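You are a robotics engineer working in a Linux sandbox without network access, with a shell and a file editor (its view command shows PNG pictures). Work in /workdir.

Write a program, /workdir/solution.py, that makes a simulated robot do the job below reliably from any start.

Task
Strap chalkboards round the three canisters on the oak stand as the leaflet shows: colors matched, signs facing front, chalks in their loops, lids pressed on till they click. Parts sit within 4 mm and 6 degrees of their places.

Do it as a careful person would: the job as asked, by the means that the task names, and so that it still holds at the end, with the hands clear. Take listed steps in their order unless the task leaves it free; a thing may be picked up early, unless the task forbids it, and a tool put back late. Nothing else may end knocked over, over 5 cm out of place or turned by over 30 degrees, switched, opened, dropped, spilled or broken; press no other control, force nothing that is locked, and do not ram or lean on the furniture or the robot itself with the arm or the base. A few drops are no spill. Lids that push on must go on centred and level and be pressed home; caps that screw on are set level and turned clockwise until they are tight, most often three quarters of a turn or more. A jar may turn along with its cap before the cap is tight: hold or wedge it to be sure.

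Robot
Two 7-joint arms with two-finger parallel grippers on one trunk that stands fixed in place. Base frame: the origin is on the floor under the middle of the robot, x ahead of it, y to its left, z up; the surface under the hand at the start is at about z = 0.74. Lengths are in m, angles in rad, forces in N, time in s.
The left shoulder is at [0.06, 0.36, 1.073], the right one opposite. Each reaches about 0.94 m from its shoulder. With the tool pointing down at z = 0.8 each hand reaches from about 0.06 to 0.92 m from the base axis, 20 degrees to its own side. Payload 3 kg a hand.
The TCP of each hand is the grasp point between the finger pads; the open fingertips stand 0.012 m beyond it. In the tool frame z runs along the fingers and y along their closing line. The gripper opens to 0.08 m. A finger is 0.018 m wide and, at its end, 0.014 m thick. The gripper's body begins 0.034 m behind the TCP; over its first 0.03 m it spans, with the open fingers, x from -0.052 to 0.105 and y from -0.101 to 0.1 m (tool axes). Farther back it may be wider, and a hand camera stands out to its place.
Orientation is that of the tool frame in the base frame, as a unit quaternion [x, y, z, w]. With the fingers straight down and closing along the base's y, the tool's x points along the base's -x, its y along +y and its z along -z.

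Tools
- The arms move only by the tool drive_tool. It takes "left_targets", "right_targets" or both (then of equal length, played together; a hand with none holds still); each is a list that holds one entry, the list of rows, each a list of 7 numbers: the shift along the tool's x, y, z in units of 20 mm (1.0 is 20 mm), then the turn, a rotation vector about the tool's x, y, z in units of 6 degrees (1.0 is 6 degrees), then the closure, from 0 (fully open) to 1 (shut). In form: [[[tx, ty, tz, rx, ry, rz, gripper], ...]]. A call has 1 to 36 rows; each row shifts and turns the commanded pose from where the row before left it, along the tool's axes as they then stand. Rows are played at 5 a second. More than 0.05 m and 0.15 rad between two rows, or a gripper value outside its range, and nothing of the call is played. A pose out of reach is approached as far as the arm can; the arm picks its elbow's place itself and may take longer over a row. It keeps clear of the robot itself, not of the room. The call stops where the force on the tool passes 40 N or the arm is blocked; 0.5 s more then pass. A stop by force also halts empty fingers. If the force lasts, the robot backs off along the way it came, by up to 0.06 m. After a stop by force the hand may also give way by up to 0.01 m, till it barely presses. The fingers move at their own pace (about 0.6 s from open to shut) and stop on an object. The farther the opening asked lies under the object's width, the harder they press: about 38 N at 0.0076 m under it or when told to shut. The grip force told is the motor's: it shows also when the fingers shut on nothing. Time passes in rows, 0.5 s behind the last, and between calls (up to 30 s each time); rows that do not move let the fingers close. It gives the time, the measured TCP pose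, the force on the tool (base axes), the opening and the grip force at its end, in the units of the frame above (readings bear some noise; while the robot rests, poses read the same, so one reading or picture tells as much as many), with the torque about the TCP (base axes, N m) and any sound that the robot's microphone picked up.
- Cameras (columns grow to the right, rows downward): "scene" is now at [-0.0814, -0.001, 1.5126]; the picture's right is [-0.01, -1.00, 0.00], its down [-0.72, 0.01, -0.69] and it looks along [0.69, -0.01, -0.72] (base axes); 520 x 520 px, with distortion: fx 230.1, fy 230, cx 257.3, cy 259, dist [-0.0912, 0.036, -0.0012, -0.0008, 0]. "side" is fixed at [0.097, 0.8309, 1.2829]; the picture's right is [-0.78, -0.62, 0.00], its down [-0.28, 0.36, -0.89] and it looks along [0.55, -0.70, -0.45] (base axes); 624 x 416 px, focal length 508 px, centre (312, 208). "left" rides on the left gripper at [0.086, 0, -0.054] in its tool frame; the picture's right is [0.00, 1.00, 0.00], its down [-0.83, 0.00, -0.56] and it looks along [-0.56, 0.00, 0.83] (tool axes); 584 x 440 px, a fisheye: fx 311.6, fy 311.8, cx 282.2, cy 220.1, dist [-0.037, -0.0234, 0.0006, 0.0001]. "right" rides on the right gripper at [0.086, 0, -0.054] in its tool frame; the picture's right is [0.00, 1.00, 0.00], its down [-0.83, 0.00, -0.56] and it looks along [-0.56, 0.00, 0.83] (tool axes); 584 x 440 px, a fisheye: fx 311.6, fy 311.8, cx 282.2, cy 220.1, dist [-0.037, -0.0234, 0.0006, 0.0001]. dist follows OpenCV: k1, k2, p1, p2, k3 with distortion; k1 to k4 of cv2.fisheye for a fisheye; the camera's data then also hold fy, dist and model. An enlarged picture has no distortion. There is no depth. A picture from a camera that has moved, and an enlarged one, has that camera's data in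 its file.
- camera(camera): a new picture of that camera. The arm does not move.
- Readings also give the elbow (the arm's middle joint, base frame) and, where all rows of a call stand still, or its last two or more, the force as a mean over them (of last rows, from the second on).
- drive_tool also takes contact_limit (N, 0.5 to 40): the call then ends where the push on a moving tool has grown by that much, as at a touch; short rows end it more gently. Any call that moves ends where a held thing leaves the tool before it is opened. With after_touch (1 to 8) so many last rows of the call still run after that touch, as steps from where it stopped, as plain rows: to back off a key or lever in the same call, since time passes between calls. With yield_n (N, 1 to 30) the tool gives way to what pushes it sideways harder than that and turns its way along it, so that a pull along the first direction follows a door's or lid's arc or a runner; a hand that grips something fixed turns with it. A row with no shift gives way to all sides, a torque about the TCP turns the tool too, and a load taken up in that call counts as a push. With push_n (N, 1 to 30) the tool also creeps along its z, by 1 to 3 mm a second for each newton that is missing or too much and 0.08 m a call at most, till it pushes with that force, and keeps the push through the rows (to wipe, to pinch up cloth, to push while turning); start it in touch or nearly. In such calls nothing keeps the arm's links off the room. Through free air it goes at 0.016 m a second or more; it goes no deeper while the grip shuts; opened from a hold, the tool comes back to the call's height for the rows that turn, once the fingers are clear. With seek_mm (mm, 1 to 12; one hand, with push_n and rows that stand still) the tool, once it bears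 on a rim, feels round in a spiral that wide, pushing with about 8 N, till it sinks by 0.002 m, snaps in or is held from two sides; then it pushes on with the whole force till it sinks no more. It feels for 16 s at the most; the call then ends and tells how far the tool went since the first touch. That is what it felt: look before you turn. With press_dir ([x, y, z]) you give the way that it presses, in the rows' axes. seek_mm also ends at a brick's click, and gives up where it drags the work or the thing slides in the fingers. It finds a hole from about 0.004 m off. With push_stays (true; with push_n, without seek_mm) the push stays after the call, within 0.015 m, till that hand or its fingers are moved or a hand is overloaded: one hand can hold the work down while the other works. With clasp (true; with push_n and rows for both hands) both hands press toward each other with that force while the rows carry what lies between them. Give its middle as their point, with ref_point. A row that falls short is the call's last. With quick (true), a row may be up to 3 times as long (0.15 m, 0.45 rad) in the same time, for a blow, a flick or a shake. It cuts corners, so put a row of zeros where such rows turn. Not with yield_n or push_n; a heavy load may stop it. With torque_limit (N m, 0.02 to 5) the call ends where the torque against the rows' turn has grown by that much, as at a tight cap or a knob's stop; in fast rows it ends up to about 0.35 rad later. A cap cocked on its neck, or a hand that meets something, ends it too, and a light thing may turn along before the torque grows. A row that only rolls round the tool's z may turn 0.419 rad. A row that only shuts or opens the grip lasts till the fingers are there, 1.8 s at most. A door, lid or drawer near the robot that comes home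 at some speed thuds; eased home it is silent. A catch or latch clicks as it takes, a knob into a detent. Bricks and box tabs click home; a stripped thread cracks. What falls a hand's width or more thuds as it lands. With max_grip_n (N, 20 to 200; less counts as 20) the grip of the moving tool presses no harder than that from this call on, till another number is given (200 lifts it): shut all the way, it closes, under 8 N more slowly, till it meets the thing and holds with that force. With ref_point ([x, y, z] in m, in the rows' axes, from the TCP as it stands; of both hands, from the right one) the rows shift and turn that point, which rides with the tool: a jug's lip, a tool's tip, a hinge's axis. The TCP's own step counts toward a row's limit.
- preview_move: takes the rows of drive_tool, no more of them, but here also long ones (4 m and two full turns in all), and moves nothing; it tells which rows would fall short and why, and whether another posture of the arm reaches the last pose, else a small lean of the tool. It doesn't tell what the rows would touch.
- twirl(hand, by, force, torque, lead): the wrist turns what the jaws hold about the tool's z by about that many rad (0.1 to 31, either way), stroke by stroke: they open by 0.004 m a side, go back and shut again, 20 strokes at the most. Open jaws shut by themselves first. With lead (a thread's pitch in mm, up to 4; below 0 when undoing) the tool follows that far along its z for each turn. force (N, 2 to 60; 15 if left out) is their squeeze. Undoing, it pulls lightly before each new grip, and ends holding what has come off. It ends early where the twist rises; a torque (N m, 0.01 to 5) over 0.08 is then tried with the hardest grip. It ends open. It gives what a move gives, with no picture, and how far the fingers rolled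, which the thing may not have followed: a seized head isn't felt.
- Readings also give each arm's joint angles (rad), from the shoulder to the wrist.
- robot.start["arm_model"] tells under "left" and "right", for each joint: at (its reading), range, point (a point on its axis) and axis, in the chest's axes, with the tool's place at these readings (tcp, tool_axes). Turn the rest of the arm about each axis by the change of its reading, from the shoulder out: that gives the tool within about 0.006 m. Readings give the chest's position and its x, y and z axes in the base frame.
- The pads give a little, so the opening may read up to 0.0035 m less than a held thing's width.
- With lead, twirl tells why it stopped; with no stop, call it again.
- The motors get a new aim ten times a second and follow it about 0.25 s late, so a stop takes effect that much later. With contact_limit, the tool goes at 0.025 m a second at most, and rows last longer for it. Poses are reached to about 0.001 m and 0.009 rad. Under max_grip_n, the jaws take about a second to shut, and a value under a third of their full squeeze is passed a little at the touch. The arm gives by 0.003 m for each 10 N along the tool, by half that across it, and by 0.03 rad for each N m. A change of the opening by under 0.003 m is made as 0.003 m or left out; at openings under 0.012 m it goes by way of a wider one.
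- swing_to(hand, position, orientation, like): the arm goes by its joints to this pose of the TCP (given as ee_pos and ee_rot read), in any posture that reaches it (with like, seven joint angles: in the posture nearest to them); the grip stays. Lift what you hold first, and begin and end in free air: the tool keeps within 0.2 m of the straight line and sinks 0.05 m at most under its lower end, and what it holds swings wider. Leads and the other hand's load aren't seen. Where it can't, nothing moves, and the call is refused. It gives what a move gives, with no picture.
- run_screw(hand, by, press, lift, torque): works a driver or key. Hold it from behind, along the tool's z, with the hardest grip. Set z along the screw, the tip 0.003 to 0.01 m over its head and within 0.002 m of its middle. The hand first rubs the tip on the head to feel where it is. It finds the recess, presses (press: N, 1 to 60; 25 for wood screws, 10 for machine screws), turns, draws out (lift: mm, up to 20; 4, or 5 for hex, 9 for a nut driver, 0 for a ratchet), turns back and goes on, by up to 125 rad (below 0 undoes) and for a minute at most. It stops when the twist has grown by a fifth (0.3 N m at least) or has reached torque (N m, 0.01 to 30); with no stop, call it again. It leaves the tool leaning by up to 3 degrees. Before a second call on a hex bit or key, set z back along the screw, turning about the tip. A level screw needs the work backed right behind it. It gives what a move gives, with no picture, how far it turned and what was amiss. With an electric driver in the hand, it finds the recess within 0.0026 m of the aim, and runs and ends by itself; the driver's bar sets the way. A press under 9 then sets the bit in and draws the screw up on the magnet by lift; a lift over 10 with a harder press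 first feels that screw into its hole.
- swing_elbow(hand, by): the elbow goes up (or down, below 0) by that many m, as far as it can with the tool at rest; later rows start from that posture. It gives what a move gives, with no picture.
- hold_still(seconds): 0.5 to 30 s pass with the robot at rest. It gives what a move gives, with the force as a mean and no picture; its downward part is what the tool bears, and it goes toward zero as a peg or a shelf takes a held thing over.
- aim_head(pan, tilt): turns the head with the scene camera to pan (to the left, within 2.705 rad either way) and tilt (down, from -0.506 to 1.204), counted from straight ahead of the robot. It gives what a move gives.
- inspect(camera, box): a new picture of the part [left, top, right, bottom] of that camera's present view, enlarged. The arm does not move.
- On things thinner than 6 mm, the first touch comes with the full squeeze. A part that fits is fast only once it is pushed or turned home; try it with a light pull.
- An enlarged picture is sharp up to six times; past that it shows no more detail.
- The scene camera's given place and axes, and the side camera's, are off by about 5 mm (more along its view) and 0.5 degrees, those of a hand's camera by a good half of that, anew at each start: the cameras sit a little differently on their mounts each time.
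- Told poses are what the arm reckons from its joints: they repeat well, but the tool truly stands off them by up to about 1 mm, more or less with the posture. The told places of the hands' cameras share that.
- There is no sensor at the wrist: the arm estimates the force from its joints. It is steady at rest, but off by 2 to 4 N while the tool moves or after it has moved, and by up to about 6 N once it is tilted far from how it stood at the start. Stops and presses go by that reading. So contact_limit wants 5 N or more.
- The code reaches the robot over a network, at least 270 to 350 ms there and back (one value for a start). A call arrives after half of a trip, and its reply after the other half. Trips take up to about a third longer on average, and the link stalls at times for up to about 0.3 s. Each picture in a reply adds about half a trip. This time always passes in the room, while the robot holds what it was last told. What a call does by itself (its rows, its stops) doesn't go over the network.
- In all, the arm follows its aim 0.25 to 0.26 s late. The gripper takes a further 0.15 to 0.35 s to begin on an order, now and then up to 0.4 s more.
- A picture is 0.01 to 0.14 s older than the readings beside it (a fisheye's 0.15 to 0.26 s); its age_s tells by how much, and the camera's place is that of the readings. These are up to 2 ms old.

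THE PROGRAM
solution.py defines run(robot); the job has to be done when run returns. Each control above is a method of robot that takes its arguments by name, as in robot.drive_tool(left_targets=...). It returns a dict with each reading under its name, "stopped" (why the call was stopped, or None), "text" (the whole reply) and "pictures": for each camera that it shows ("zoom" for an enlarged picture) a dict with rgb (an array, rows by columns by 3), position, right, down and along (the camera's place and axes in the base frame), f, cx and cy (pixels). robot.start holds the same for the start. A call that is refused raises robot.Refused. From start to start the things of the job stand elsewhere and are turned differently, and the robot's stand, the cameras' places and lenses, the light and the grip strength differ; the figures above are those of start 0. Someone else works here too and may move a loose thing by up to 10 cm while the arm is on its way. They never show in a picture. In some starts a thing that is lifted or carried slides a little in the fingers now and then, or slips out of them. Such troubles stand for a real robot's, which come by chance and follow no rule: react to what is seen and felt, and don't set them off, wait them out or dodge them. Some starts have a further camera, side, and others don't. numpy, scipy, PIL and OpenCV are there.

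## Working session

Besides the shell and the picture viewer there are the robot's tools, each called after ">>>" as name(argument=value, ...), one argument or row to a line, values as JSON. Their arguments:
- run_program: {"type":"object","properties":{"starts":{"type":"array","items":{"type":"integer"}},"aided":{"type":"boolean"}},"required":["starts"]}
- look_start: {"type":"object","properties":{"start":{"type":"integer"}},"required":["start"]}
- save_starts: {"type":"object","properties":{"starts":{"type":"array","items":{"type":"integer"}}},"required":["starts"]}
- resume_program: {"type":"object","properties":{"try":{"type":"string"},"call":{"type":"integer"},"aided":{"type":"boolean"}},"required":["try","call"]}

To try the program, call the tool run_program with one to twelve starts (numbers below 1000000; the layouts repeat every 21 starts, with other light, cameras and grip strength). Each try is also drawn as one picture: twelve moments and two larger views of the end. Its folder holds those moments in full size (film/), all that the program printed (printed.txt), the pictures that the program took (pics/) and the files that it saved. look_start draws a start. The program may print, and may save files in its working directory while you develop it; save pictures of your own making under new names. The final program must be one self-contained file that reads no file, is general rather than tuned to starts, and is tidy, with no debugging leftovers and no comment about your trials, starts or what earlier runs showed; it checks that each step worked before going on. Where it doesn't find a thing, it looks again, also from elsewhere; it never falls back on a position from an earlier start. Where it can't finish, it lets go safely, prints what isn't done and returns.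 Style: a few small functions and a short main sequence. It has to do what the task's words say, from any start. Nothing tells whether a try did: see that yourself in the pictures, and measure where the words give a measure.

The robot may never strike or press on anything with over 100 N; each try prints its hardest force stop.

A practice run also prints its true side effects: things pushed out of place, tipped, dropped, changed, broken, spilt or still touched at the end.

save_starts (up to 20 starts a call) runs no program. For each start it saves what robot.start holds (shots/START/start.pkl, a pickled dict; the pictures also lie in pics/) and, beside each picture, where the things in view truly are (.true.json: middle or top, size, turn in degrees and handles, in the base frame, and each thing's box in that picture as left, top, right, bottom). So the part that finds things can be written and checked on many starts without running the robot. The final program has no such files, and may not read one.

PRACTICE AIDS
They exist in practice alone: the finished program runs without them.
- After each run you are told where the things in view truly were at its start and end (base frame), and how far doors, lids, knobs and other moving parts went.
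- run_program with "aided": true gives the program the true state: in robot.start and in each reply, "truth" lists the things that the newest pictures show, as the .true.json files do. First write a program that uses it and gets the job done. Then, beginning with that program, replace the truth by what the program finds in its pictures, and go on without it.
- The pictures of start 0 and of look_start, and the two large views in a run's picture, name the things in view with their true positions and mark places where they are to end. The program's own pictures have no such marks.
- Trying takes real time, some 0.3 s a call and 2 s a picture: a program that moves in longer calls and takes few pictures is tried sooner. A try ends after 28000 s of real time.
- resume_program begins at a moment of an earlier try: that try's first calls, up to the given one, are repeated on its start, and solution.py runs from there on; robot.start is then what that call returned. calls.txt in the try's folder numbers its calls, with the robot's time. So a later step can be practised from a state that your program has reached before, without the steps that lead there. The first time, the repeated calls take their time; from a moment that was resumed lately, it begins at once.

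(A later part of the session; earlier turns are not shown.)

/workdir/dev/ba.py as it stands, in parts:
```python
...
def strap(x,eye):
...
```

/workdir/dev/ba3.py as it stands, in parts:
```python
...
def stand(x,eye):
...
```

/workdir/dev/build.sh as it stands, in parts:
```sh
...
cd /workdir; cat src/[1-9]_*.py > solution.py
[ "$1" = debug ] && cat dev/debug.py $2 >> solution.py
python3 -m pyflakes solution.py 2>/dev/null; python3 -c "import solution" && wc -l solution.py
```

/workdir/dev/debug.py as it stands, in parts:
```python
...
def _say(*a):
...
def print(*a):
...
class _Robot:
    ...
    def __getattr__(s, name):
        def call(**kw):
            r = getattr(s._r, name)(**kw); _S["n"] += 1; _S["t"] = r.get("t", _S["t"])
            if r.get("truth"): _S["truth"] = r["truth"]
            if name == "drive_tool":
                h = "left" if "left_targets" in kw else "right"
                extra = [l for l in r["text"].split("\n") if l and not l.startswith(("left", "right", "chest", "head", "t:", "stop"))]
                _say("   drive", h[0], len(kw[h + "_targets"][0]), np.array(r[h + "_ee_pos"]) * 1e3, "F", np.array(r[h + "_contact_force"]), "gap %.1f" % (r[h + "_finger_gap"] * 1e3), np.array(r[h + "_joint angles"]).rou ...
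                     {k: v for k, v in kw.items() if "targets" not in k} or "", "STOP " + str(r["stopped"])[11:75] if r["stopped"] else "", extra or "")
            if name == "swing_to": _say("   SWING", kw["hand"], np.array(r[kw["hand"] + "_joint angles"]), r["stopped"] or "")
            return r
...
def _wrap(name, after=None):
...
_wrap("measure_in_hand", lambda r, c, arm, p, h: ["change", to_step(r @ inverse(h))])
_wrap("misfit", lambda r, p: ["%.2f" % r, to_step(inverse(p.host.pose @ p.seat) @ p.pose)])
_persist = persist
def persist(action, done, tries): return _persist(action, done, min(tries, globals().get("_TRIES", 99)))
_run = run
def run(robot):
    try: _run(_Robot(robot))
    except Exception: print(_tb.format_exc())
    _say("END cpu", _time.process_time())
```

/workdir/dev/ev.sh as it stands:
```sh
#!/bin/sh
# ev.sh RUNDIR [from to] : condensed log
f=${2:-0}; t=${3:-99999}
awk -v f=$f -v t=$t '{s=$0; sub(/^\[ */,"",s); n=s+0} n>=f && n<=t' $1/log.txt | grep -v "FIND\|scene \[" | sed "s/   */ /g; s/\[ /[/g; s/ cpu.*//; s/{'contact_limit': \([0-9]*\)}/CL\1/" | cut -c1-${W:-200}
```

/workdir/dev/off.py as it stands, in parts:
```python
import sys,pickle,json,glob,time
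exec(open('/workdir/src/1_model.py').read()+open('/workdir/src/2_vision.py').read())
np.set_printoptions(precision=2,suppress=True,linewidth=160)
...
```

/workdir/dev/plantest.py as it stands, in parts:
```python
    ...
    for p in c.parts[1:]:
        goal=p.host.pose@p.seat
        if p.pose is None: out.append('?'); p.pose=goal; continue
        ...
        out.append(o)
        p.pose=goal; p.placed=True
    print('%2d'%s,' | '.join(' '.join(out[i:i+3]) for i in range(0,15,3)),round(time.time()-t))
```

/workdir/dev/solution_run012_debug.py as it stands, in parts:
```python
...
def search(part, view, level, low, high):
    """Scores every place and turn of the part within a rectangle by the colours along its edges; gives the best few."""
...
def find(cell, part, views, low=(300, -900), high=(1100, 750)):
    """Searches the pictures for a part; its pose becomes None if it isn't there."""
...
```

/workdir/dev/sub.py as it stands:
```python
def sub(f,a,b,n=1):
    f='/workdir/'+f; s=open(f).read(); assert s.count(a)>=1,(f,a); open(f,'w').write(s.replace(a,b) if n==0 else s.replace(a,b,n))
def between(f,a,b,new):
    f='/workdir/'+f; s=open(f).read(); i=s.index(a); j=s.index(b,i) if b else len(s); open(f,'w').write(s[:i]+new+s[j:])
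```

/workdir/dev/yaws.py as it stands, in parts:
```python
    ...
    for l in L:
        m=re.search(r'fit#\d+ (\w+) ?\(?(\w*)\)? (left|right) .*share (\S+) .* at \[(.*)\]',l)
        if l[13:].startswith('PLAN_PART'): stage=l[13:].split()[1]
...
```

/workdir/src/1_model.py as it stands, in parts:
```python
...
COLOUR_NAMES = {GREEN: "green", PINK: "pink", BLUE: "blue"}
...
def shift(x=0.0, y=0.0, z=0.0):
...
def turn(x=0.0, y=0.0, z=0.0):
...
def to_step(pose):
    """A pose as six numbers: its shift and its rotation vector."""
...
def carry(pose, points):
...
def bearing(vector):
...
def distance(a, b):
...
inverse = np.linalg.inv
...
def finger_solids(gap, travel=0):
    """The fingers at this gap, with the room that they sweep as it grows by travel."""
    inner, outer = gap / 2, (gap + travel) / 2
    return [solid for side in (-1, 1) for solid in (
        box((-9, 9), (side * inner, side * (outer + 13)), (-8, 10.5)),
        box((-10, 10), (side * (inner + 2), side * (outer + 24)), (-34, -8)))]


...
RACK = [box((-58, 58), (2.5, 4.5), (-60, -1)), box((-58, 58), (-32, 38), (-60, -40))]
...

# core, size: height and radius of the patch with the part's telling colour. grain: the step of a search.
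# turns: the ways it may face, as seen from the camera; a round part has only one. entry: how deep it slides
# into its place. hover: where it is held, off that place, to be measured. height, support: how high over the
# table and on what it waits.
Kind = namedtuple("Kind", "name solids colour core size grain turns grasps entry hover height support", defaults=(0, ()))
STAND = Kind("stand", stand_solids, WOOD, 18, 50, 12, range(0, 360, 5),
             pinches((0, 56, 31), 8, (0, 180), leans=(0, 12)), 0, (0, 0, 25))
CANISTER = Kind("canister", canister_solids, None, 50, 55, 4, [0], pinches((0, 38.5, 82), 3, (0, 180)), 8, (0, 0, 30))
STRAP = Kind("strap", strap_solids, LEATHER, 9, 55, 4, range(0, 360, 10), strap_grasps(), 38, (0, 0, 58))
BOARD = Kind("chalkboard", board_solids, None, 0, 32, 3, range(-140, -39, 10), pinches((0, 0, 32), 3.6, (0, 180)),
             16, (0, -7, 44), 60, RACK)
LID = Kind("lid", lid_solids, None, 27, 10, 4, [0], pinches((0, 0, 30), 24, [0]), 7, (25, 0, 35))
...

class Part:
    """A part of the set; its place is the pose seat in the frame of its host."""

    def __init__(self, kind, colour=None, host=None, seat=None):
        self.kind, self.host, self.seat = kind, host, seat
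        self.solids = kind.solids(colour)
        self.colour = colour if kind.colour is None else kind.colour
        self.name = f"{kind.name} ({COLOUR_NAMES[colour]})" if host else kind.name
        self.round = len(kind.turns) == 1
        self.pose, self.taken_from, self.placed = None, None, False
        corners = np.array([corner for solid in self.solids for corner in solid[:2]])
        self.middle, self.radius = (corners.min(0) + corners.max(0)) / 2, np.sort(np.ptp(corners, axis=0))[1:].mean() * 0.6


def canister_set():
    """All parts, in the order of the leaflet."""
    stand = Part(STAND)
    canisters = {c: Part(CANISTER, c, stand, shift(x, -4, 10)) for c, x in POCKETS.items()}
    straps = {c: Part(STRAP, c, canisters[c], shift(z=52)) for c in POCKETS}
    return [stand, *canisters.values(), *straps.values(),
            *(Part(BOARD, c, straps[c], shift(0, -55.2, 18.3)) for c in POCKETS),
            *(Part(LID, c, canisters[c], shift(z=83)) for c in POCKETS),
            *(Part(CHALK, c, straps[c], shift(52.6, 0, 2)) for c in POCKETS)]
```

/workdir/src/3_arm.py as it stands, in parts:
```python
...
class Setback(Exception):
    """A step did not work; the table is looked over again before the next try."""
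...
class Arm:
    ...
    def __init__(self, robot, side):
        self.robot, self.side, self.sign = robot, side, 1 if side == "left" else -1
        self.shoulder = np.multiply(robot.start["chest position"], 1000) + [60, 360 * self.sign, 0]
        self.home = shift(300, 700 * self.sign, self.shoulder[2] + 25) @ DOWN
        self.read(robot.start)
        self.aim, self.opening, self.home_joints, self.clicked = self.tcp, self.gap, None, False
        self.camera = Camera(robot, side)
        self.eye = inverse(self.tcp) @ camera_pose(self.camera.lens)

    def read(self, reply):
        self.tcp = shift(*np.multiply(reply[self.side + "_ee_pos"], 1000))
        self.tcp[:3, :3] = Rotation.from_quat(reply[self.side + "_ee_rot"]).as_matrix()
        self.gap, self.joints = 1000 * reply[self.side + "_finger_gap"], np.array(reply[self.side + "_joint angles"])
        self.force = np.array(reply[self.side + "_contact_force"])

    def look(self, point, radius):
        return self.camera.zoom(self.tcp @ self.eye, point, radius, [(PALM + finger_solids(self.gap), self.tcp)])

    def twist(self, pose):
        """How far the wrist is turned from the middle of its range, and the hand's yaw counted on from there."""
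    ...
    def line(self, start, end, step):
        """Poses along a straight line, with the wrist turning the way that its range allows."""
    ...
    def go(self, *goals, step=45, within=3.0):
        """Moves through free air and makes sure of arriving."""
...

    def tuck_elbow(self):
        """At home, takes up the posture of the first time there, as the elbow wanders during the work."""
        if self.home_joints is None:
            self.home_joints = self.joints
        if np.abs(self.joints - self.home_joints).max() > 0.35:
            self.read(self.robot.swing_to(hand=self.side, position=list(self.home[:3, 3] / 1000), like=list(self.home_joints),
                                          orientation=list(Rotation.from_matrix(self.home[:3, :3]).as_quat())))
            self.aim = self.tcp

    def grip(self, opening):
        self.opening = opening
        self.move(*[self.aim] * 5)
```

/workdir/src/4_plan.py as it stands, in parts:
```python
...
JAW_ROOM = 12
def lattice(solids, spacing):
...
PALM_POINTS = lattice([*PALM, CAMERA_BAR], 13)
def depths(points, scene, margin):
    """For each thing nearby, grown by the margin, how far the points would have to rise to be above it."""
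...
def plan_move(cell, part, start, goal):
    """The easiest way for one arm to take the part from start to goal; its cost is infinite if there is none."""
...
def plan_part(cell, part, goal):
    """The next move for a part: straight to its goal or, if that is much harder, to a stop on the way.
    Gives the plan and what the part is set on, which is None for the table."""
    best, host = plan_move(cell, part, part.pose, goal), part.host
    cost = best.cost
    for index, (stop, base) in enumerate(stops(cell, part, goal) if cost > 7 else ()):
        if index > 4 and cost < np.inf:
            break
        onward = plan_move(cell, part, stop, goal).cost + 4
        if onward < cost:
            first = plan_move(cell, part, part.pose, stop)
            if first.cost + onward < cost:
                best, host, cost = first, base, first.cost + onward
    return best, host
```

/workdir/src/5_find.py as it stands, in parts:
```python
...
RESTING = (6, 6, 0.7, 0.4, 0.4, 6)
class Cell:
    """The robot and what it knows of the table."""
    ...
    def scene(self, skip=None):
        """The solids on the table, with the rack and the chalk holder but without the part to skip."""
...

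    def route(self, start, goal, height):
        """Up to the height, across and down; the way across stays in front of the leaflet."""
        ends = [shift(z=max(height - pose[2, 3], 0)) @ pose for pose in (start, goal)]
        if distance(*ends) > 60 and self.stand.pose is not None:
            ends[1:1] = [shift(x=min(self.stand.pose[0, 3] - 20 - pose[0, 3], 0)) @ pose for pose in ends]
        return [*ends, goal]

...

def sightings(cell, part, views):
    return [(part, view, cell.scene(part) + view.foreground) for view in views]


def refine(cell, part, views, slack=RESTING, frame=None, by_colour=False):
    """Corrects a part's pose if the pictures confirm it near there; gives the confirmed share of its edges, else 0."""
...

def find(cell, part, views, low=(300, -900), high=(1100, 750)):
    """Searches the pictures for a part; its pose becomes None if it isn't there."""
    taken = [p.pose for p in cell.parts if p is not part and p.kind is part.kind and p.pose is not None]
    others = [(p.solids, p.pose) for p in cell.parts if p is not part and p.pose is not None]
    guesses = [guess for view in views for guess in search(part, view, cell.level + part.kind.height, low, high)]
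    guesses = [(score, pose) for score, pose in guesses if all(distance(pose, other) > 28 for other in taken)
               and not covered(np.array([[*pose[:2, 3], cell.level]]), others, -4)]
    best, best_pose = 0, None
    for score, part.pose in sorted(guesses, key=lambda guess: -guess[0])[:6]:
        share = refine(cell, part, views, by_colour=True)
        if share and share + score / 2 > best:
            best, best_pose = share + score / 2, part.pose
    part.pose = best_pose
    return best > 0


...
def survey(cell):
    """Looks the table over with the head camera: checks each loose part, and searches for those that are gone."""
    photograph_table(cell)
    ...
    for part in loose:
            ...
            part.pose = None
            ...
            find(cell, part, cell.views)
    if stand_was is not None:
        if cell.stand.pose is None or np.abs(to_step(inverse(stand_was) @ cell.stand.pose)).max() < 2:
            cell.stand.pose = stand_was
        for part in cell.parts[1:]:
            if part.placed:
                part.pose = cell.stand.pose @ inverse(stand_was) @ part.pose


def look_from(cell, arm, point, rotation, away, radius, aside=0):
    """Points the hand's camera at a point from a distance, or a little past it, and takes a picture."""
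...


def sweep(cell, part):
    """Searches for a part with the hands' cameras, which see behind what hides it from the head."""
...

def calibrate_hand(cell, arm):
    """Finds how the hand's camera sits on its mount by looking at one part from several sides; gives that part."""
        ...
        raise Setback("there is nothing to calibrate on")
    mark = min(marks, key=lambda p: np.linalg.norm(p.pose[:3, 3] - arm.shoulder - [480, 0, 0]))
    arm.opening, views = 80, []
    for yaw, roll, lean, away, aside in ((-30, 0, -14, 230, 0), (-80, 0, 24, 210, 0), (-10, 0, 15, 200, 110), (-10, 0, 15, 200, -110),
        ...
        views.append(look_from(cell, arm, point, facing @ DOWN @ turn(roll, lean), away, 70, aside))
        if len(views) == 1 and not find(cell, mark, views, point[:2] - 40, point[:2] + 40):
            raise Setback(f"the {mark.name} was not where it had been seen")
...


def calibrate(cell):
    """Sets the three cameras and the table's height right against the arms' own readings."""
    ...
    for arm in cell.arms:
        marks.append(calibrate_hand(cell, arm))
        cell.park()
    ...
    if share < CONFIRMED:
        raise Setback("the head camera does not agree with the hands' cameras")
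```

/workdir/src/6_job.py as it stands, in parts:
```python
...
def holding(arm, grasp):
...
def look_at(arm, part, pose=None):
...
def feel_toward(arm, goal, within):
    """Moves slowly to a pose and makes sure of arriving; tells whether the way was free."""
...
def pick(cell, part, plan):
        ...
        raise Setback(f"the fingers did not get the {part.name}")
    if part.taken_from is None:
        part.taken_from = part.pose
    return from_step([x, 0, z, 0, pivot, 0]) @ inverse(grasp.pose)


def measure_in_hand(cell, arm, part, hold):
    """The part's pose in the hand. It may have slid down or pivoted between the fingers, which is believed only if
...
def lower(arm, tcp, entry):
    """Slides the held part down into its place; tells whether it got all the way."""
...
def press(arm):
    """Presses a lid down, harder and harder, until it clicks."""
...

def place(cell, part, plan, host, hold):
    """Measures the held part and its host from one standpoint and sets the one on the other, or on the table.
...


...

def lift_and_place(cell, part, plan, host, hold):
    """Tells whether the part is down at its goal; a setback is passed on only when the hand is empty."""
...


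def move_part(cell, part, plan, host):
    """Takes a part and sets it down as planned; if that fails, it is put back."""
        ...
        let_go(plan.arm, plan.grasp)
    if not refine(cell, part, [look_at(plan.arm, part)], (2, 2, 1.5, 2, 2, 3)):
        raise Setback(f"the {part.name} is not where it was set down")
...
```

```bash
cd /workdir && f(){ W=175 dev/ev.sh runs/012_start$1 $2 $3 | grep -v "TRUTH\|SURVEY\|SWING" | awk '!/fit#/ || !seen[$1]++'; echo; }; f 20 153 176; f 7 90 118
```

```text
[153 343.4] PLAN_PART strap (pink) cost 0.8 right (22.3, 0) on canister (pink) goal [754.38 22.08 801.49 0.05 0.16 -89.46]
[154 354.1] drive r 30 [525.4 -379.5 812.8] F [1.4 -2.1 1. ] gap 33.9 [1.9 -0.7 -2.1 2.4 -1.1 0.7 -2.5] 
[155 354.1] fit#279 strap (pink) right [155] share 1.00 moved [-0.62 -0.15 -0.09 0.06 -0. -0.26] at [578.05 -378.74 739.46 -0.03 0.09 -90.17]
[156 355.9] drive r 1 [524.9 -378.7 779. ] F [1.4 -2.9 0.2] gap 33.9 
[157 357.0] drive r 1 [525.4 -378.7 780. ] F [0.7 -2.2 0.4] gap 33.9 
[158 359.1] drive r 6 [525.1 -378.1 754.1] F [1. -2.8 2.4] gap 33.9 CL7 
[159 361.1] drive r 5 [525.1 -378.2 754.1] F [1. -2.9 2.3] gap 22.1 
[160 363.1] drive r 5 [524.6 -378.4 799.2] F [-1.4 -2.9 0.2] gap 22.1 
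[161 368.2] drive r 22 [693.1 -1.3 873.1] F [0.8 -1.4 -0.1] gap 22.1 [2.9 -1.5 -1.6 1.3 -1.5 1.6 -2.1] 
[162 369.3] drive r 1 [693.1 -1.1 873.7] F [1. -1.6 -0.1] gap 22.1 
[163 370.3] drive r 1 [693.1 -1.1 873.7] F [1. -1.5 0. ] gap 22.1 
[164 371.4] drive r 1 [693.1 -1.1 873.7] F [1. -1.6 0. ] gap 22.1 
[164 371.4] PRINT Setback: the right arm fell short
[165 373.2] drive r 5 [694. -2.3 908.8] F [1.2 -1.6 -1.6] gap 22.1 
[166 374.4] drive r 1 [693.4 -2.1 919.2] F [2.8 -3. 0.3] gap 22.1 
[167 379.4] drive r 20 [523.6 -378.4 811.7] F [1.4 -2.8 2.3] gap 22.1 [1.6 -1.4 -1.7 2.4 -1.6 1.4 -2.3] 
[168 379.4] fit#280 strap (pink) right [168] share 1.00 moved [0.1 0.78 -0.41 0.02 0.16 -0.19] at [576.68 -379.42 797.61 0.08 -0.05 -90.27]
[168 379.4] MEASURE_IN_HAND strap (pink) change [0.1 0.78 -0.41 0.02 0.16 -0.19]
[169 383.1] drive r 11 [523.6 -376.7 757.8] F [1.6 -3.6 2.3] gap 22.1 CL7 
[170 384.2] drive r 1 [524.4 -377.2 757.8] F [1. -3.6 1.2] gap 22.1 CL7 
[171 385.2] drive r 1 [524.3 -377.3 757.8] F [1.2 -3.8 1.1] gap 22.1 CL7 
[172 386.2] drive r 1 [524.3 -377.3 757.8] F [1.2 -3.8 1.2] gap 22.1 CL7 
[173 387.7] drive r 3 [525.3 -377.7 754. ] F [0.8 -4.1 4.3] gap 22.1 CL6 
[173 387.7] LOWER True off [0.29 0.12 0.31]
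[174 389.8] drive r 5 [525.5 -377.6 752.8] F [0.1 -4. 1.2] gap 34.1 
[175 391.6] drive r 5 [524.9 -377.7 808.3] F [-0.1 -1.8 2. ] gap 34.1 
[175 391.6] PRINT Setback: the strap (pink) would not go into its place
[176 398.5] drive r 30 [301.1 -699.9 1099.5] F [1. -5.7 1.8] gap 34.1 [0.4 -1.1 -1. 2.4 -0.9 1.6 -0.2] 

[90 211.6] PLAN_PART canister (blue) cost 2.2 right (3, -18) on stand goal [824.82 -81.34 750.44 0.18 0.08 63.06]
[91 222.7] drive r 30 [539.8 301.3 883.1] F [-3.3 1.2 0.8] gap 15.0 [0.6 1. 0.5 1.1 -0.3 0.8 -0.6] 
[92 222.7] fit#236 canister (blue) right [92] share 0.90 moved [0.5 0.64 0.09 -0.11 0.07 0. ] at [575.61 303.48 740.6 -0.14 -0.08 92.75]
[93 224.7] drive r 1 [538.2 301.4 849.4] F [-1.9 1.4 2.5] gap 15.0 
[94 225.8] drive r 1 [538.2 301.1 849.2] F [-1.9 1.5 2.6] gap 15.0 
[95 226.9] drive r 1 [537.1 302.2 849.1] F [-2.1 1.4 2.1] gap 15.0 
[96 228.0] drive r 1 [536.9 302.1 850.6] F [-3.1 2.3 1.1] gap 15.0 
[97 230.1] drive r 6 [537.3 301. 824.2] F [-3.8 1.6 0.8] gap 15.0 CL7 
[98 232.4] drive r 5 [537.2 301. 824.5] F [-2.7 1.9 1.2] gap 4.4 
[99 234.4] drive r 5 [537.1 300.8 869.5] F [-1.9 0.9 -1.4] gap 4.4 
[100 240.3] drive r 24 [790.6 -64.6 864.2] F [-2. 2.3 1.3] gap 4.4 [0.1 0.9 0.4 1.3 -0.1 0.7 -0.7] 
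[101 240.3] fit#237 canister (blue) right [101] share 0.84 moved [-0.57 1.58 -0.22 -0.57 0.57 -0.21] at [823.45 -80.74 780.74 -0.15 0.69 63.43]
[101 240.3] MEASURE_IN_HAND canister (blue) change [-0.57 1.58 -0.22 -0.57 0.57 -0.21]
[102 240.3] fit#238 stand right [102] share 1.00 moved [-0.43 0.57 -0.18 0.1 -0.01 0.28] at [823.15 35.19 740.49 0.04 0.12 -86.66]
[103 243.3] drive r 4 [791.8 -65. 846.5] F [-1.6 3.1 1. ] gap 4.4 CL7 
[104 244.4] drive r 1 [792.9 -65.9 845.7] F [-2.1 1.9 0.6] gap 4.4 CL7 
[105 245.5] drive r 1 [792.8 -65.8 846. ] F [-2.5 2. 0.2] gap 4.4 CL7 
[106 247.6] drive r 7 [792.3 -65.4 839.9] F [-1.7 1.8 0.9] gap 4.4 CL6 STOP row 6 (right hand): the force on the tool changed by as much as 
[106 247.6] LOWER False off [-0.17 0.09 6.25]
[107 249.3] drive r 4 [792.5 -65.4 863.6] F [-0.5 2.6 -0.2] gap 4.4 
[108 249.3] fit#239 canister (blue) right [108] share 0.83 moved [-0.04 0.37 0.31 -0.07 -0.01 -0.08] at [825.09 -80.4 779.7 0.45 0.24 63.11]
[108 249.3] MEASURE_IN_HAND canister (blue) change [-0.04 0.37 0.31 -0.07 -0.01 -0.08]
[109 249.3] fit#240 stand right [109] share 0.99 moved [-0.19 -0.06 -0.24 0.11 0.03 0.01] at [823.08 35.38 740.25 0.15 0.06 -86.65]
[110 252.3] drive r 4 [792.5 -65.8 845.1] F [-1.4 1.3 0.6] gap 4.4 CL7 
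[111 254.5] drive r 7 [792.7 -65.8 836.8] F [-2.1 1.4 2.7] gap 4.1 CL6 STOP row 7 (right hand): the force on the tool changed by as much as 
[111 254.5] LOWER False off [0.19 -0.14 3.22]
[112 256.4] drive r 5 [792.5 -65.9 863.7] F [-2. 1.5 1.6] gap 4.1 
[113 256.4] fit#241 canister (blue) right [113] share 0.88 moved [0.68 0.22 0.28 -0.51 -1.48 0.5 ] at [825.72 -79.4 779.42 1.15 -1.03 63.37]
[113 256.4] MEASURE_IN_HAND canister (blue) change [0.68 0.22 0.28 -0.51 -1.48 0.5 ]
[114 256.4] fit#242 stand right [114] share 0.99 moved [-0. -0. -0.01 0.11 -0.04 -0.01] at [823.07 35.38 740.24 0.21 -0.05 -86.66]
[115 259.3] drive r 4 [791.6 -66.1 845.1] F [-3.1 1.7 0.4] gap 4.1 CL7 
[116 260.4] drive r 1 [791.9 -66.5 845.6] F [-3. 1.6 0. ] gap 4.1 CL7 
[117 262.9] drive r 7 [792.7 -66.6 835.9] F [-3.4 4.2 3.1] gap 4.1 CL6 STOP row 7 (right hand): the force on the tool changed by as much as 
[117 262.9] LOWER True off [0.64 -0.04 1.86]
[118 265.0] drive r 5 [792.8 -67.5 835.9] F [-3.3 3.7 2.4] gap 15.2 
```

```bash
cd /workdir && cat > dev/slips.sh <<'E'
#!/bin/sh
for r in "$@"; do grep -v "fit#\|TRUTH" $r/log.txt | awk -v r=$r '{a[NR]=$0} /drive.*held thing left/{print "== " r; for(i=NR-2;i<=NR;i++) print a[i]; f=1} f&&/FIND|PRINT Setback: the [a-z]* \(.*not found/{print; f=0} f&&/PLAN_PART/{print "(confirmed in place)"; f=0}' | sed "s/   */ /g; s/\[ /[/g; s/ cpu.*//; s/F \[[^]]*\]//" | cut -c1-150; done
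E
chmod +x dev/slips.sh; dev/slips.sh runs/012_start* runs/0{09,10,11}_start3; grep -h -o "stopped in row.*held thing.*" runs/012_start*/printed.txt | head -3; grep -n "left the tool\|held thing" -B1 -A1 runs/012_start6/calls.txt | cut -c1-300 | head
```

```text
== runs/012_start0
[71 183.8] drive l 5 [897.3 274.9 823.8]  gap 4.4 
[72 185.9] drive l 5 [897.3 274.5 868.9]  gap 4.4 
[73 187.7] drive l 22 [881.3 275. 937.1]  gap 0.0 [-0. 0.8 0.2 1.3 -0.1 0.6 -0.1] STOP row 4 (left hand): the held thing left the tool; the commanded 
(confirmed in place)
== runs/012_start1
[360 777.3] drive l 5 [718.4 444.4 771. ]  gap 22.6 
[361 779.1] drive l 5 [718. 444.4 816. ]  gap 22.6 
[362 782.6] drive l 27 [737. 282.8 912.6]  gap 0.0 [0.7 0.6 -0.6 1.9 1.1 0.5 -1.2] STOP row 11 (left hand): the held thing left the tool; the commande
[369 793.0] FIND lid (blue) True [747.34 326.09 738.91 0.01 -0.01 21.79]
== runs/012_start6
[258 564.8] drive l 5 [837.3 320.9 769.2]  gap 22.9 
[259 566.7] drive l 5 [836.7 321.2 814.8]  gap 22.9 
[260 568.9] drive l 23 [732.6 320.3 897.7]  gap 0.0 [0.2 0.5 -0.1 1.9 0.2 0.6 -0.2] STOP row 7 (left hand): the held thing left the tool; the commande
[266 577.3] FIND lid (green) True [787.06 327.38 739.67 0.02 0.01 20.85]
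== runs/012_start6
[296 639.3] drive l 6 [538.4 344.4 770.6]  gap 35.6 {'contact_limit': 7} 
[297 641.5] drive l 5 [538.4 344.5 770.6]  gap 22.6 
[298 643.1] drive l 5 [537.8 344.1 809.3]  gap 0.0 STOP row 5 (left hand): the held thing left the tool; the commanded p 
(confirmed in place)
== runs/012_start8
[144 310.5] drive r 5 [633. -508.5 753.6]  gap 16.0 
[145 312.3] drive r 5 [632.3 -508.4 798.8]  gap 16.0 
[146 313.9] drive r 17 [632. -508.3 866.3]  gap 0.0 [-0.2 0.4 -0.1 2.1 0.1 0.7 1.4] STOP row 4 (right hand): the held thing left the tool; the command
(confirmed in place)
== runs/009_start3
[787 1731.2] drive l 5 [675.5 387.5 769.6]  gap 22.6 
[788 1732.8] drive l 4 [674.8 386.7 813. ]  gap 22.6 
[789 1734.3] drive l 21 [675.4 387. 948.6]  gap 0.0 STOP stopped in row 4 (left hand): the held thing left the tool; the commanded pose is now the mea
[795 1742.1] FIND chalkboard (pink) False None
== runs/011_start3
[159 350.0] drive r 5 [776.4 -282.3 754.8]  gap 22.1 
[160 351.8] drive r 5 [776. -282.4 799.4]  gap 22.1 
[161 353.5] drive r 15 [748.7 -282.7 868.2]  gap 0.0 [0.3 0.6 -0.2 1.8 0.2 0.6 -3. ] STOP row 5 (right hand): the held thing left the tool; the comman
[167 363.9] FIND strap (blue) True [752.84 -311.58 740.11 -0. -0.07 -56.4 ]
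stopped in row 4 (left hand): the held thing left the tool; the commanded pose is now the measured one
stopped in row 11 (left hand): the held thing left the tool; the commanded pose is now the measured one
stopped in row 7 (left hand): the held thing left the tool; the commanded pose is now the measured one
```

```bash
cd /workdir && cat > /tmp/e.py <<'E'
exec(open('/workdir/dev/sub.py').read())
M='src/1_model.py'
sub(M,'(-8, 10.5))','(-8, 12))')
between(M,'# core, size:','STAND = Kind','''# core, size: height and radius of the patch with the part's telling colour. grain: the step of a search.
# turns: the ways it may face, as seen from the camera; a round part has only one. entry: how deep it is slid
# into its place, and drop: how far it then sinks by itself. hover: where it is held, off that place, to be
# measured. height, support: how high over the table and on what it waits.
Kind = namedtuple("Kind", "name solids colour core size grain turns grasps entry hover height support drop",
                  defaults=(0, (), 0))
''')
sub(M,'16, (0, -7, 44), 60, RACK)','12, (0, -7, 40), 60, RACK, 4)')
between(M,'class Part:','def canister_set','''class Part:
    """A part of the set. Its place is the pose seat in the frame of its host, and once placed it moves with that."""

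    def __init__(self, kind, colour=None, host=None, seat=None):
        self.kind, self.host, self.seat = kind, host, seat
        self.solids = kind.solids(colour)
        self.colour = colour if kind.colour is None else kind.colour
        self.name = f"{kind.name} ({COLOUR_NAMES[colour]})" if host else kind.name
        self.round = len(kind.turns) == 1
        self.local, self.taken_from, self.inserted, self.placed = None, None, False, False
        corners = np.array([corner for solid in self.solids for corner in solid[:2]])
        self.middle, self.radius = (corners.min(0) + corners.max(0)) / 2, np.sort(np.ptp(corners, axis=0))[1:].mean() * 0.6

    def base(self):
        return self.host.pose if self.placed and self.host else np.eye(4)

    @property
    def pose(self):
        return None if self.local is None or self.base() is None else self.base() @ self.local

    @pose.setter
    def pose(self, pose):
        self.local = None if pose is None else inverse(self.base()) @ pose

    def mark(self, placed):
        pose, self.placed = self.pose, placed
        self.pose = pose

    def error(self):
        """The part's pose as seen from its place."""
        return inverse(self.host.pose @ self.seat) @ self.pose


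''')
A='src/3_arm.py'
sub(A,'''self.aim, self.opening, self.home_joints, self.clicked = self.tcp, self.gap, None, False''','''self.aim, self.opening, self.clicked = self.tcp, self.gap, False''')
between(A,'        self.gap, self.joints =','    def look','''        self.gap = 1000 * reply[self.side + "_finger_gap"]

''')
between(A,'    def tuck_elbow','    def grip','''    def swing(self, goal):
        """Moves through free air by the joints, so as to arrive with the elbow up; in straight moves it wanders."""
        azimuth, wrist = -self.sign * bearing(goal[:3, 3] - self.shoulder), self.sign * self.twist(goal)[0] - 45
        try:
            self.read(self.robot.swing_to(hand=self.side, position=list(goal[:3, 3] / 1000),
                                          orientation=list(Rotation.from_matrix(goal[:3, :3]).as_quat()),
                                          like=list(np.radians([azimuth, 0, 0, 125, 0, 50, wrist]))))
            self.aim = self.tcp
        except self.robot.Refused:
            self.go(goal)

''')
P='src/4_plan.py'
sub(P,'if cost > 7 else ()','if cost > 7 and part.host else ()')
F='src/5_find.py'
between(F,'    def route(','def sightings','''    def route(self, start, goal, height, girth=105):
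        """Up to the height, across and down; the way across keeps all within girth of the tool off the leaflet."""
        ends = [shift(z=max(height - pose[2, 3], 0)) @ pose for pose in (start, goal)]
        limit = (700 if self.stand.pose is None else self.stand.pose[0, 3]) + 85 - girth if distance(*ends) > 60 else np.inf
        return [ends[0], *(shift(x=min(limit - pose[0, 3], 0)) @ pose for pose in ends), ends[1], goal]

    def travel(self, arm, goal):
        way = self.route(arm.aim, goal, self.level + 235)
        if distance(arm.tcp, arm.home) < 10:
            arm.swing(way[2])
            way = way[3:]
        arm.go(*way)

    def bring(self, arm, goal, part, hold):
        """Carries a part gently, and no higher than the things on its way demand."""
        body = np.concatenate([PALM_POINTS, lattice(finger_solids(arm.gap), 12), carry(hold, lattice(part.solids, 12))])
        girth, others = np.linalg.norm(body[:, :2], axis=1).max(), self.scene(part)
        corners = self.route(arm.aim, goal, 0, girth)
        poses = [pose for start, end in zip(corners, corners[1:]) for pose in arm.line(start, end, 20)]
        height = max((pose[2, 3] + depth for pose in poses for depth in depths(carry(pose, body), others, 14)), default=0)
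        arm.go(*self.route(arm.aim, goal, height, girth), step=28)

    def park(self):
        for arm in self.arms:
            if distance(arm.tcp, arm.home) > 10:
                arm.go(*self.route(arm.aim, arm.home, self.level + 235)[:2])
                arm.swing(arm.home)


''')
sub(F,'low=(300, -900), high=(1100, 750)):','low=(300, -900), high=(1100, 750), slack=RESTING):')
sub(F,'share = refine(cell, part, views, by_colour=True)\n        if share and','share = refine(cell, part, views, slack, by_colour=True)\n        if share and')
between(F,'    if stand_was is not None:','def look_from','''    if stand_was is not None:
        if cell.stand.pose is None or np.abs(to_step(inverse(stand_was) @ cell.stand.pose)).max() < 2:
            cell.stand.pose = stand_was


''')
sub(F,'def calibrate_hand(cell, arm):','def calibrate_hand(cell, arm, attempt):')
sub(F,'''    mark = min(marks, key=lambda p: np.linalg.norm(p.pose[:3, 3] - arm.shoulder - [480, 0, 0]))
''','''    marks.sort(key=lambda p: np.linalg.norm(p.pose[:3, 3] - arm.shoulder - [480, 0, 0]))
    mark = marks[attempt % min(len(marks), 2)]
''')
sub(F,'point[:2] - 40, point[:2] + 40):','point[:2] - 40, point[:2] + 40, (8, 8, 8, 0.6, 0.6, 6)):')
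sub(F,'def calibrate(cell):','def calibrate(cell, attempt):')
sub(F,'calibrate_hand(cell, arm))','calibrate_hand(cell, arm, attempt))')
sub(F,'''with the hands' cameras")
''','''with the hands' cameras")
    return True
''')
J='src/6_job.py'
sub(J,'''    if part.taken_from is None:
        part.taken_from = part.pose
''','''    part.inserted = False
    if part.taken_from is None:
        part.taken_from = part.pose
''')
between(J,'def place(','def lift_and_place','''def measure_host(cell, arm, host, goal):
    view = arm.look(goal[:3, 3], 130) if host is cell.stand else look_at(arm, host)
    return refine(cell, host, [view], (4, 4, 1, 0.6, 0.6, 3))


def square_up(arm, strap):
    """Turns a strap that has come to face aside back to the front, by the part that is held in it."""
    angle = bearing(strap.error()[:2, 0])
    if abs(angle) > 2:
        back = strap.pose @ turn(z=-angle) @ inverse(strap.pose)
        if feel_toward(arm, back @ arm.aim, 0.8):
            strap.pose = back @ strap.pose


def place(cell, part, plan, host, hold):
    """Measures the held part and its host from one standpoint and sets the one on the other, or on the table.
    If it catches, it is tried again, and then a little to each side. Tells whether it went in."""
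    arm, goal, kind = plan.arm, plan.goal, part.kind
    entry, seat = kind.entry * bool(host or kind.support), inverse(host.pose) @ goal if host else None
    for attempt, nudge in enumerate(((0, 0), (0, 0), (1.6, 0), (-1.6, 0), (0, 1), (0, -1))):
        hover = goal @ shift(*kind.hover) @ inverse(hold)
        if attempt:
            arm.go(shift(z=max(hover[2, 3] - arm.aim[2, 3], 0)) @ arm.aim, hover, step=8)
        else:
            cell.bring(arm, hover, part, hold)
        if not holding(arm, plan.grasp):
            raise Setback(f"the {part.name} slipped out of the fingers")
        hold = measure_in_hand(cell, arm, part, hold)
        if host:
            if not measure_host(cell, arm, host, goal):
                return False
            goal = host.pose @ seat
        arm.clicked, tcp = False, goal @ inverse(hold)
        tcp[:2, 3] += tcp[:2, :2] @ nudge
        if lower(arm, tcp, entry) and (kind is not LID or not host or press(arm)):
            if host and host.kind is STRAP:
                square_up(arm, host)
            part.pose = shift(z=-kind.drop) @ host.pose @ seat if host else goal
            return True
    return False


def let_go(arm, grasp):
    arm.grip(grasp.width + JAW_ROOM)
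    arm.go(shift(z=5) @ arm.aim, shift(z=55) @ arm.aim, step=15)


def accept(part):
    """Counts a part as placed if it was put into its place and has just been seen there."""
    if part.inserted and part.pose is not None:
        if part.round:
            part.pose = part.pose @ turn(z=-bearing(part.error()[:2, 0]))
        offset = np.linalg.norm(carry(part.error(), part.middle) - part.middle)
        tilt, yaw = np.degrees(np.arccos(min(part.error()[2, 2], 1))), abs(bearing(part.error()[:2, 0]))
        part.mark(offset < 3.5 and tilt < 5 and yaw < 4)
    return part.placed


''')
between(J,'    if not refine(cell, part, [look_at(plan.arm, part)]',None,'''    part.inserted = bool(host) and host is part.host
    if host:
        seat = inverse(host.pose) @ part.pose
        measure_host(cell, plan.arm, host, part.pose)
        part.pose = host.pose @ seat
    if refine(cell, part, [look_at(plan.arm, part)], (2, 2, 1.5, 2, 2, 3)):
        accept(part)


def choose_twin(cell, part, goal):
    """Of several parts that are alike, the one that is easiest to bring to the goal becomes this part."""
    twins = [twin for twin in cell.twins(part) if twin.pose is not None]
    other = min(twins, key=lambda twin: plan_move(cell, twin, twin.pose, goal).cost) if len(twins) > 1 else twins[0]
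    part.pose, part.taken_from, other.pose, other.taken_from = other.pose, other.taken_from, part.pose, part.taken_from


def advance(cell, part):
    """Looks the table over and makes the next move that brings the part to its place; tells whether it is there."""
    survey(cell)
    if accept(part):
        return True
    if all(twin.pose is None for twin in cell.twins(part)):
        sweep(cell, part)
    if part is cell.stand:
        part.placed = part.pose[0, 1] > 0
        goal = part.pose @ turn(z=180)
    else:
        goal = shift(z=part.kind.drop) @ part.host.pose @ part.seat
    if not part.placed:
        choose_twin(cell, part, goal)
        plan, host = plan_part(cell, part, goal)
        if plan.arm is None:
            raise Setback(f"no hand can take the {part.name} to its place")
        move_part(cell, part, plan, host)
    return part.placed


def persist(robot, action, tries):
    """Repeats an action until it tells of success."""
    for attempt in range(tries):
        try:
            if action(attempt):
                return True
        except (Setback, robot.Refused) as setback:
            print("Setback:", setback)
    return False


def run(robot):
    cell = Cell(robot)
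    if persist(robot, lambda attempt: calibrate(cell, attempt), 6):
        for part in cell.parts:
            if part.host is None or part.host.placed:
                persist(robot, lambda _: advance(cell, part), 8)
    persist(robot, lambda _: cell.park() or True, 3)
    left = [part.name for part in cell.parts if not part.placed]
    print("Not done: " + ", ".join(left) if left else "The set is complete.")
''')
D='dev/debug.py'
between(D,'_wrap("misfit"','_run = run','''_accept = accept
def accept(p):
    r = _accept(p)
    if p.inserted and p.pose is not None: _say("MISFIT", p.name, "%.2f" % np.linalg.norm(carry(p.error(), p.middle) - p.middle), r, to_step(p.error()))
    return r
_persist = persist
def persist(robot, action, tries): return _persist(robot, action, min(tries, globals().get("_TRIES", 99)))
''')
sub(D,'''    _say("END cpu"''','''    _say("FINAL", [(t["name"], t["centre"], t["yaw"], t.get("tilt")) for t in _R.camera(camera="scene").get("truth", [])])
    _say("END cpu"''')
sub(D,'''    try: _run(_Robot(robot))''','''    _R = _Robot(robot)
    try: _run(_R)''')
sub(D,'''_say("   SWING", kw["hand"], np.array(r[kw["hand"] + "_joint angles"]), r["stopped"] or "")''','''_say("   SWING", kw["hand"], np.array(r[kw["hand"] + "_ee_pos"]) * 1e3, np.array(r[kw["hand"] + "_joint angles"]).round(1), np.array(kw["like"]).round(1), r["stopped"] or "")''')
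sub(D,'''            r = getattr(s._r, name)(**kw); _S''','''            try: r = getattr(s._r, name)(**kw)
            except s.Refused as e: _say("PRINT REFUSED", name, e); raise
            _S''')
sub('dev/plantest.py','goal=p.host.pose@p.seat','goal=shift(z=p.kind.drop)@p.host.pose@p.seat')
sub('dev/plantest.py','p.pose=goal; p.placed=True','p.pose=p.host.pose@p.seat; p.mark(True)')
E
python3 /tmp/e.py && echo "_TRIES = 5" > /tmp/x.py && dev/build.sh debug /tmp/x.py && (python3 dev/plantest.py 0 1 2 3 4 5 6 7 8 9 > /tmp/p1 & python3 dev/plantest.py 10 11 12 13 14 15 16 17 18 19 > /tmp/p2; wait; cat /tmp/p1 /tmp/p2)
```

```text
1165 solution.py
 0 l+00/0.0 l-26/4.6 l-18/2.5 | r+26/4.8 r+10/1.2 r+00L/2.3>r+00/0.7 | l+00/0.0 l+00/0.0 r+00/0.0 | l+26/5.5 l-10/0.7 l-26/3.4 | l-10/0.5 r-10/0.5 r+00/0.0 11
 1 l+00/0.0 l-10/0.7 r-18/2.9 | r+10/1.2>>l+00/1.0 r+10/1.3 r+26/10.4 | l+00/0.0 l+00/0.2 r+00/0.0 | l-10/1.5 l-18/1.5 l-26/3.9 | l-10/0.7 r-10/0.9 r+00/0.0 14
 2 r-10/0.5 l-18/3.7>r+00/0.0 r+00/0.0 | r+00/0.9 r+00/0.8 r+00L/2.3 | r+00/0.1 r+00/0.0 r+00/0.0 | l-26/3.6 r-26/3.7 l+00/0.0>r+00/0.0 | r-10/0.5 r+00/0.0 r+00/0.0 8
 3 l+00/0.0 l+00/0.0 r+00/0.0 | r+10/1.4 r+00/0.8 r+10/3.3 | l+00/0.0 r+00/0.0 r+00/0.0 | l+00/0.0 l-10/0.4 l-18/1.6 | l+00/0.2 r+00/0.0 r+00/0.0 5
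 4 l+00/0.0 l-18/1.8 r+00/0.0 | r+10/1.1 r+10L/2.8 r+18/5.2 | l+00/0.0 r+00/0.0 r+00/0.0 | l-10/0.5 l-18/2.4 l+00/0.0>r+00/0.0 | r-10/0.6 r+00/0.0 r+00/0.0 8
 5 l+00/0.2 l-18/3.0 r+00/0.0 | r+10/1.8 r+00/0.8 r+00W/5.2>r+00/0.6 | l-10/0.5 r+00/0.0 r+00/0.0 | l-18/1.8 l-26/3.7 l+00/0.0>r+00/0.3 | r-18/1.8 r-10/0.5 r+00/0.1 11
 6 l+00/0.0 l+00/0.1 r+00/0.0 | r+00/0.6 r+00/8.2 r+18/9.8 | l+00/0.0 r+00/0.0 r+00/0.0 | l-10/3.5 l-10/0.7 l-18/3.2 | r+00/0.1 r+00/0.0 r+00/0.0 16
 7 l+00/0.0 l-10/1.4 r-18/2.3 | r+18/2.7>l+00/0.7 r+10/2.4 r+10L/6.2 | l+00/0.0 l-10/0.7 r+00/0.3 | l-26/4.3 l-18/1.9 l+00/0.0>r-18/3.0 | l-10/0.9 r-18/2.6 r-10/0.9 10
 8 r+00/0.0 l-26/3.6 r+00/0.0 | r+00L/2.1 r+00L/2.4 r+00L/6.8 | r+00/0.1 r+00/0.1 r+00/0.1 | l-18/6.9 r+00/0.0 r-26/6.1 | r+00/0.0 r+00/0.0 r+00/0.0 5
 9 l+00/0.0 l-10/1.6 r+00/0.0 | r+00/0.8 r+00L/2.3 r+10L/9.6 | l+00/0.0 r+00/0.0 r+00/0.1 | l-10/3.3 r-10/1.0 l+00/0.0>r+00/0.0 | r+00/0.0 r+00/0.0 r+00/0.0 11
10 l+00/0.3 l-18/3.3 r+00/0.2 | r+18/2.4 r+00/1.1 r+18/3.7 | l+00/0.0 r+00/0.2 r+00/0.0 | l-10/0.9 l-26/3.9 l+00/0.0>r-18/2.0 | l-18/1.9 r-10/0.7 r-10/0.4 8
11 r+00/0.1 l-18/2.9 r+00/0.0 | r+00/0.7 r+00L/2.2 r-18W/5.7>r+00/0.6 | r+00/0.0 r+00/0.0 r+00/0.0 | l-10/0.6 r-18/2.6 l+00/0.0>r+00/0.0 | r-10/0.4 r+00/0.0 r+00/0.0 13
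12 l+00/0.0 l+00/0.0 r+00/0.0 | r+00/0.8 r+10/3.1 r+00L/2.5 | l+00/0.0 r+00/0.0 r+00/0.0 | l-10/0.5 l+00/0.4 l-18/2.3 | l+00/0.0 r+00/0.0 r+00/0.0 7
13 l-18/2.6 l-42/16.8 r+00/0.0 | r+10/1.2 r+00L/4.5 r-18/9.9 | r-10/0.7 r+00/0.0 r+00/0.0 | l-26/3.9 r-18/3.5 l+00/0.0>r-10/0.5 | r-10/1.5 r-10/0.5 r-10/0.5 15
14 l+00/0.0 l-10/0.6 r+00/0.1 | r+10/1.5 r+00/0.8 r+18/4.3 | l+00/0.0 r+00/0.0 r+00/0.0 | l-10/0.8 l-10/1.4 l-26/6.5 | l-10/0.5 r-10/0.4 r+00/0.0 7
15 l+00/0.0 l-10/1.3 r+00/0.0 | r+00/0.7 r+00/0.8 r+10/1.6 | r+00/0.0 r+00/0.0 r+00/0.0 | l-10/0.6 l-18/1.9 l+00/0.0>r+00/0.0 | r+00/0.2 r+00/0.0 r+00/0.0 5
16 l-10/1.1 l-34/6.9 r+00/0.1 | r+10/2.2 r+00L/2.3>>r+00/0.7 r+00L/2.5 | l-10/0.6 r+00/0.0 r+00/0.0 | l-18/1.8 l-26/5.6 l+00/0.0>r-10/0.6 | r-18/1.8 r-10/0.5 r+00/0.0 11
17 r-10/0.5 l-34/11.0 r+00/0.0 | r+00/0.9 r+10/3.3 r+00/8.2 | r+00/0.1 r+00/0.0 r+00/0.0 | l-18/1.7 l-26/3.6 l+00/0.0>r+00/0.0 | r+00/0.3 r+00/0.0 r+00/0.0 12
18 l+00/0.0 l-10/0.5 r-10/0.9 | r+18/2.3 r+00/0.7 r+18/7.0 | l+00/0.0 l+00/0.0 r+00/0.0 | l-10/0.4 l+00/0.1 l-18/1.7 | l+00/0.0 r-10/0.4 r+00/0.0 7
19 l+00/0.0 l-18/1.7 r+00/0.0 | r+00/0.8 r+00/0.9 r-18/16.3 | r+00/0.0 r+00/0.0 r+00/0.1 | l-10/3.5 l-18/2.0 l+00/0.0>r+00/0.1 | r+00/0.0 r+00/0.0 r+00/0.0 10
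```

```bash
cd /workdir && cat > dev/sum.py <<'E'
# sum.py RUNS... : per run one line of anything unusual, and the final true errors in the stand's frame
import sys,re,ast,numpy as np
for run in sys.argv[1:]:
    o=[]; cur=''; worst=0; fin=''
    for l in open(run+'/log.txt'):
        n=l[1:l.index(' ',4 if l[1]==' ' else 1)].strip() if l[0]=='[' else ''; l=l[l.find(']')+1:].strip()
        if l.startswith('PLAN'):
            m=re.match(r'PLAN_PART (\w+) ?\(?(\w?)',l); cur=f'{m[1][:6]}-{m[2]}'
        elif l.startswith('MISFIT'):
            if 'False' in l: o.append(f'{n} {cur} MISFIT '+re.sub(' +',' ',l.split('False')[1]))
            else: worst=max(worst,float(l.split()[3]))
        elif l.startswith('LOWER False'): o.append(f'{n} {cur} CATCH%.0f'%float(re.findall(r'[-\d.]+',l.split('off')[1])[2]))
        elif l.startswith('MEAS'):
            v=np.array(re.search(r'\[(.*)\]',l)[1].split(),float)
            if abs(v[[0,2]]).max()>3 or abs(v[3:]).max()>4: o.append(f'{n} {cur} SLID'+str(v[[0,2,4]].round().tolist()).replace(' ','').replace('.0',''))
        elif l.startswith('PRINT') and 'complete' not in l: o.append(f'{n} {cur} !!'+('SLIP' if 'left the tool' in l else l[6:].replace('Setback: the ','')[:70]))
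        elif 'STOP' in l and 'passed its limit' in l or 'blocked' in l: o.append(f'{n} {cur} FORCE')
        elif l.startswith('FINAL') and len(l)>10:
            T=ast.literal_eval(l[6:]); st=[t for t in T if 'stand' in t[0]][0]; a=np.radians(st[2]); R=np.array([[np.cos(a),np.sin(a)],[-np.sin(a),np.cos(a)]])
            nominal={'canister':(0,-4,795),'strap':(8.5,-8.4,811),'chalkboard':(0,-56.3,820),'lid':(0,-4,851),'chalk':(52.6,-4,836)}; e={}
            for name,c,yaw,tilt in T:
                k=name.split()[-1]
                if k in nominal:
                    p=R@(np.subtract(c[:2],st[1][:2])*1e3)-nominal[k][:2]; xs=[{'green':-116,'pink':0,'blue':116}[name.split()[0]]] if name.split()[0] in('green','pink','blue') else (-116,0,116)
                    d=min(np.linalg.norm([p[0]-x,p[1],c[2]*1e3-nominal[k][2]]) for x in xs); an=abs((yaw-st[2]+180)%360-180) if k in('strap','chalkboard') else 0
                    e[k]=np.maximum(e.get(k,0),[d,an,tilt or 0])
            fin=f'{len(T)} seen; '+' '.join('%s %.1f/%d/%d'%(k[:2]+k[-1],*v) for k,v in e.items())
    print(run.split('/')[-1],'worst %.1f'%worst,fin); 
    if o: print('    ',' | '.join(o))
E
python3 dev/sum.py runs/012_start{7,13}
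```

```text
012_start7 worst 2.2 
     106 canist-b CATCH6 | 111 canist-b CATCH3 | 226 chalkb-g CATCH5 | 228 chalkb-g SLID[-0,6,0]
012_start13 worst 3.5 
     157 strap-b !!strap (blue) is not where it was seen | 228 chalkb-g !!chalkboard (green) is not where it was set down
```

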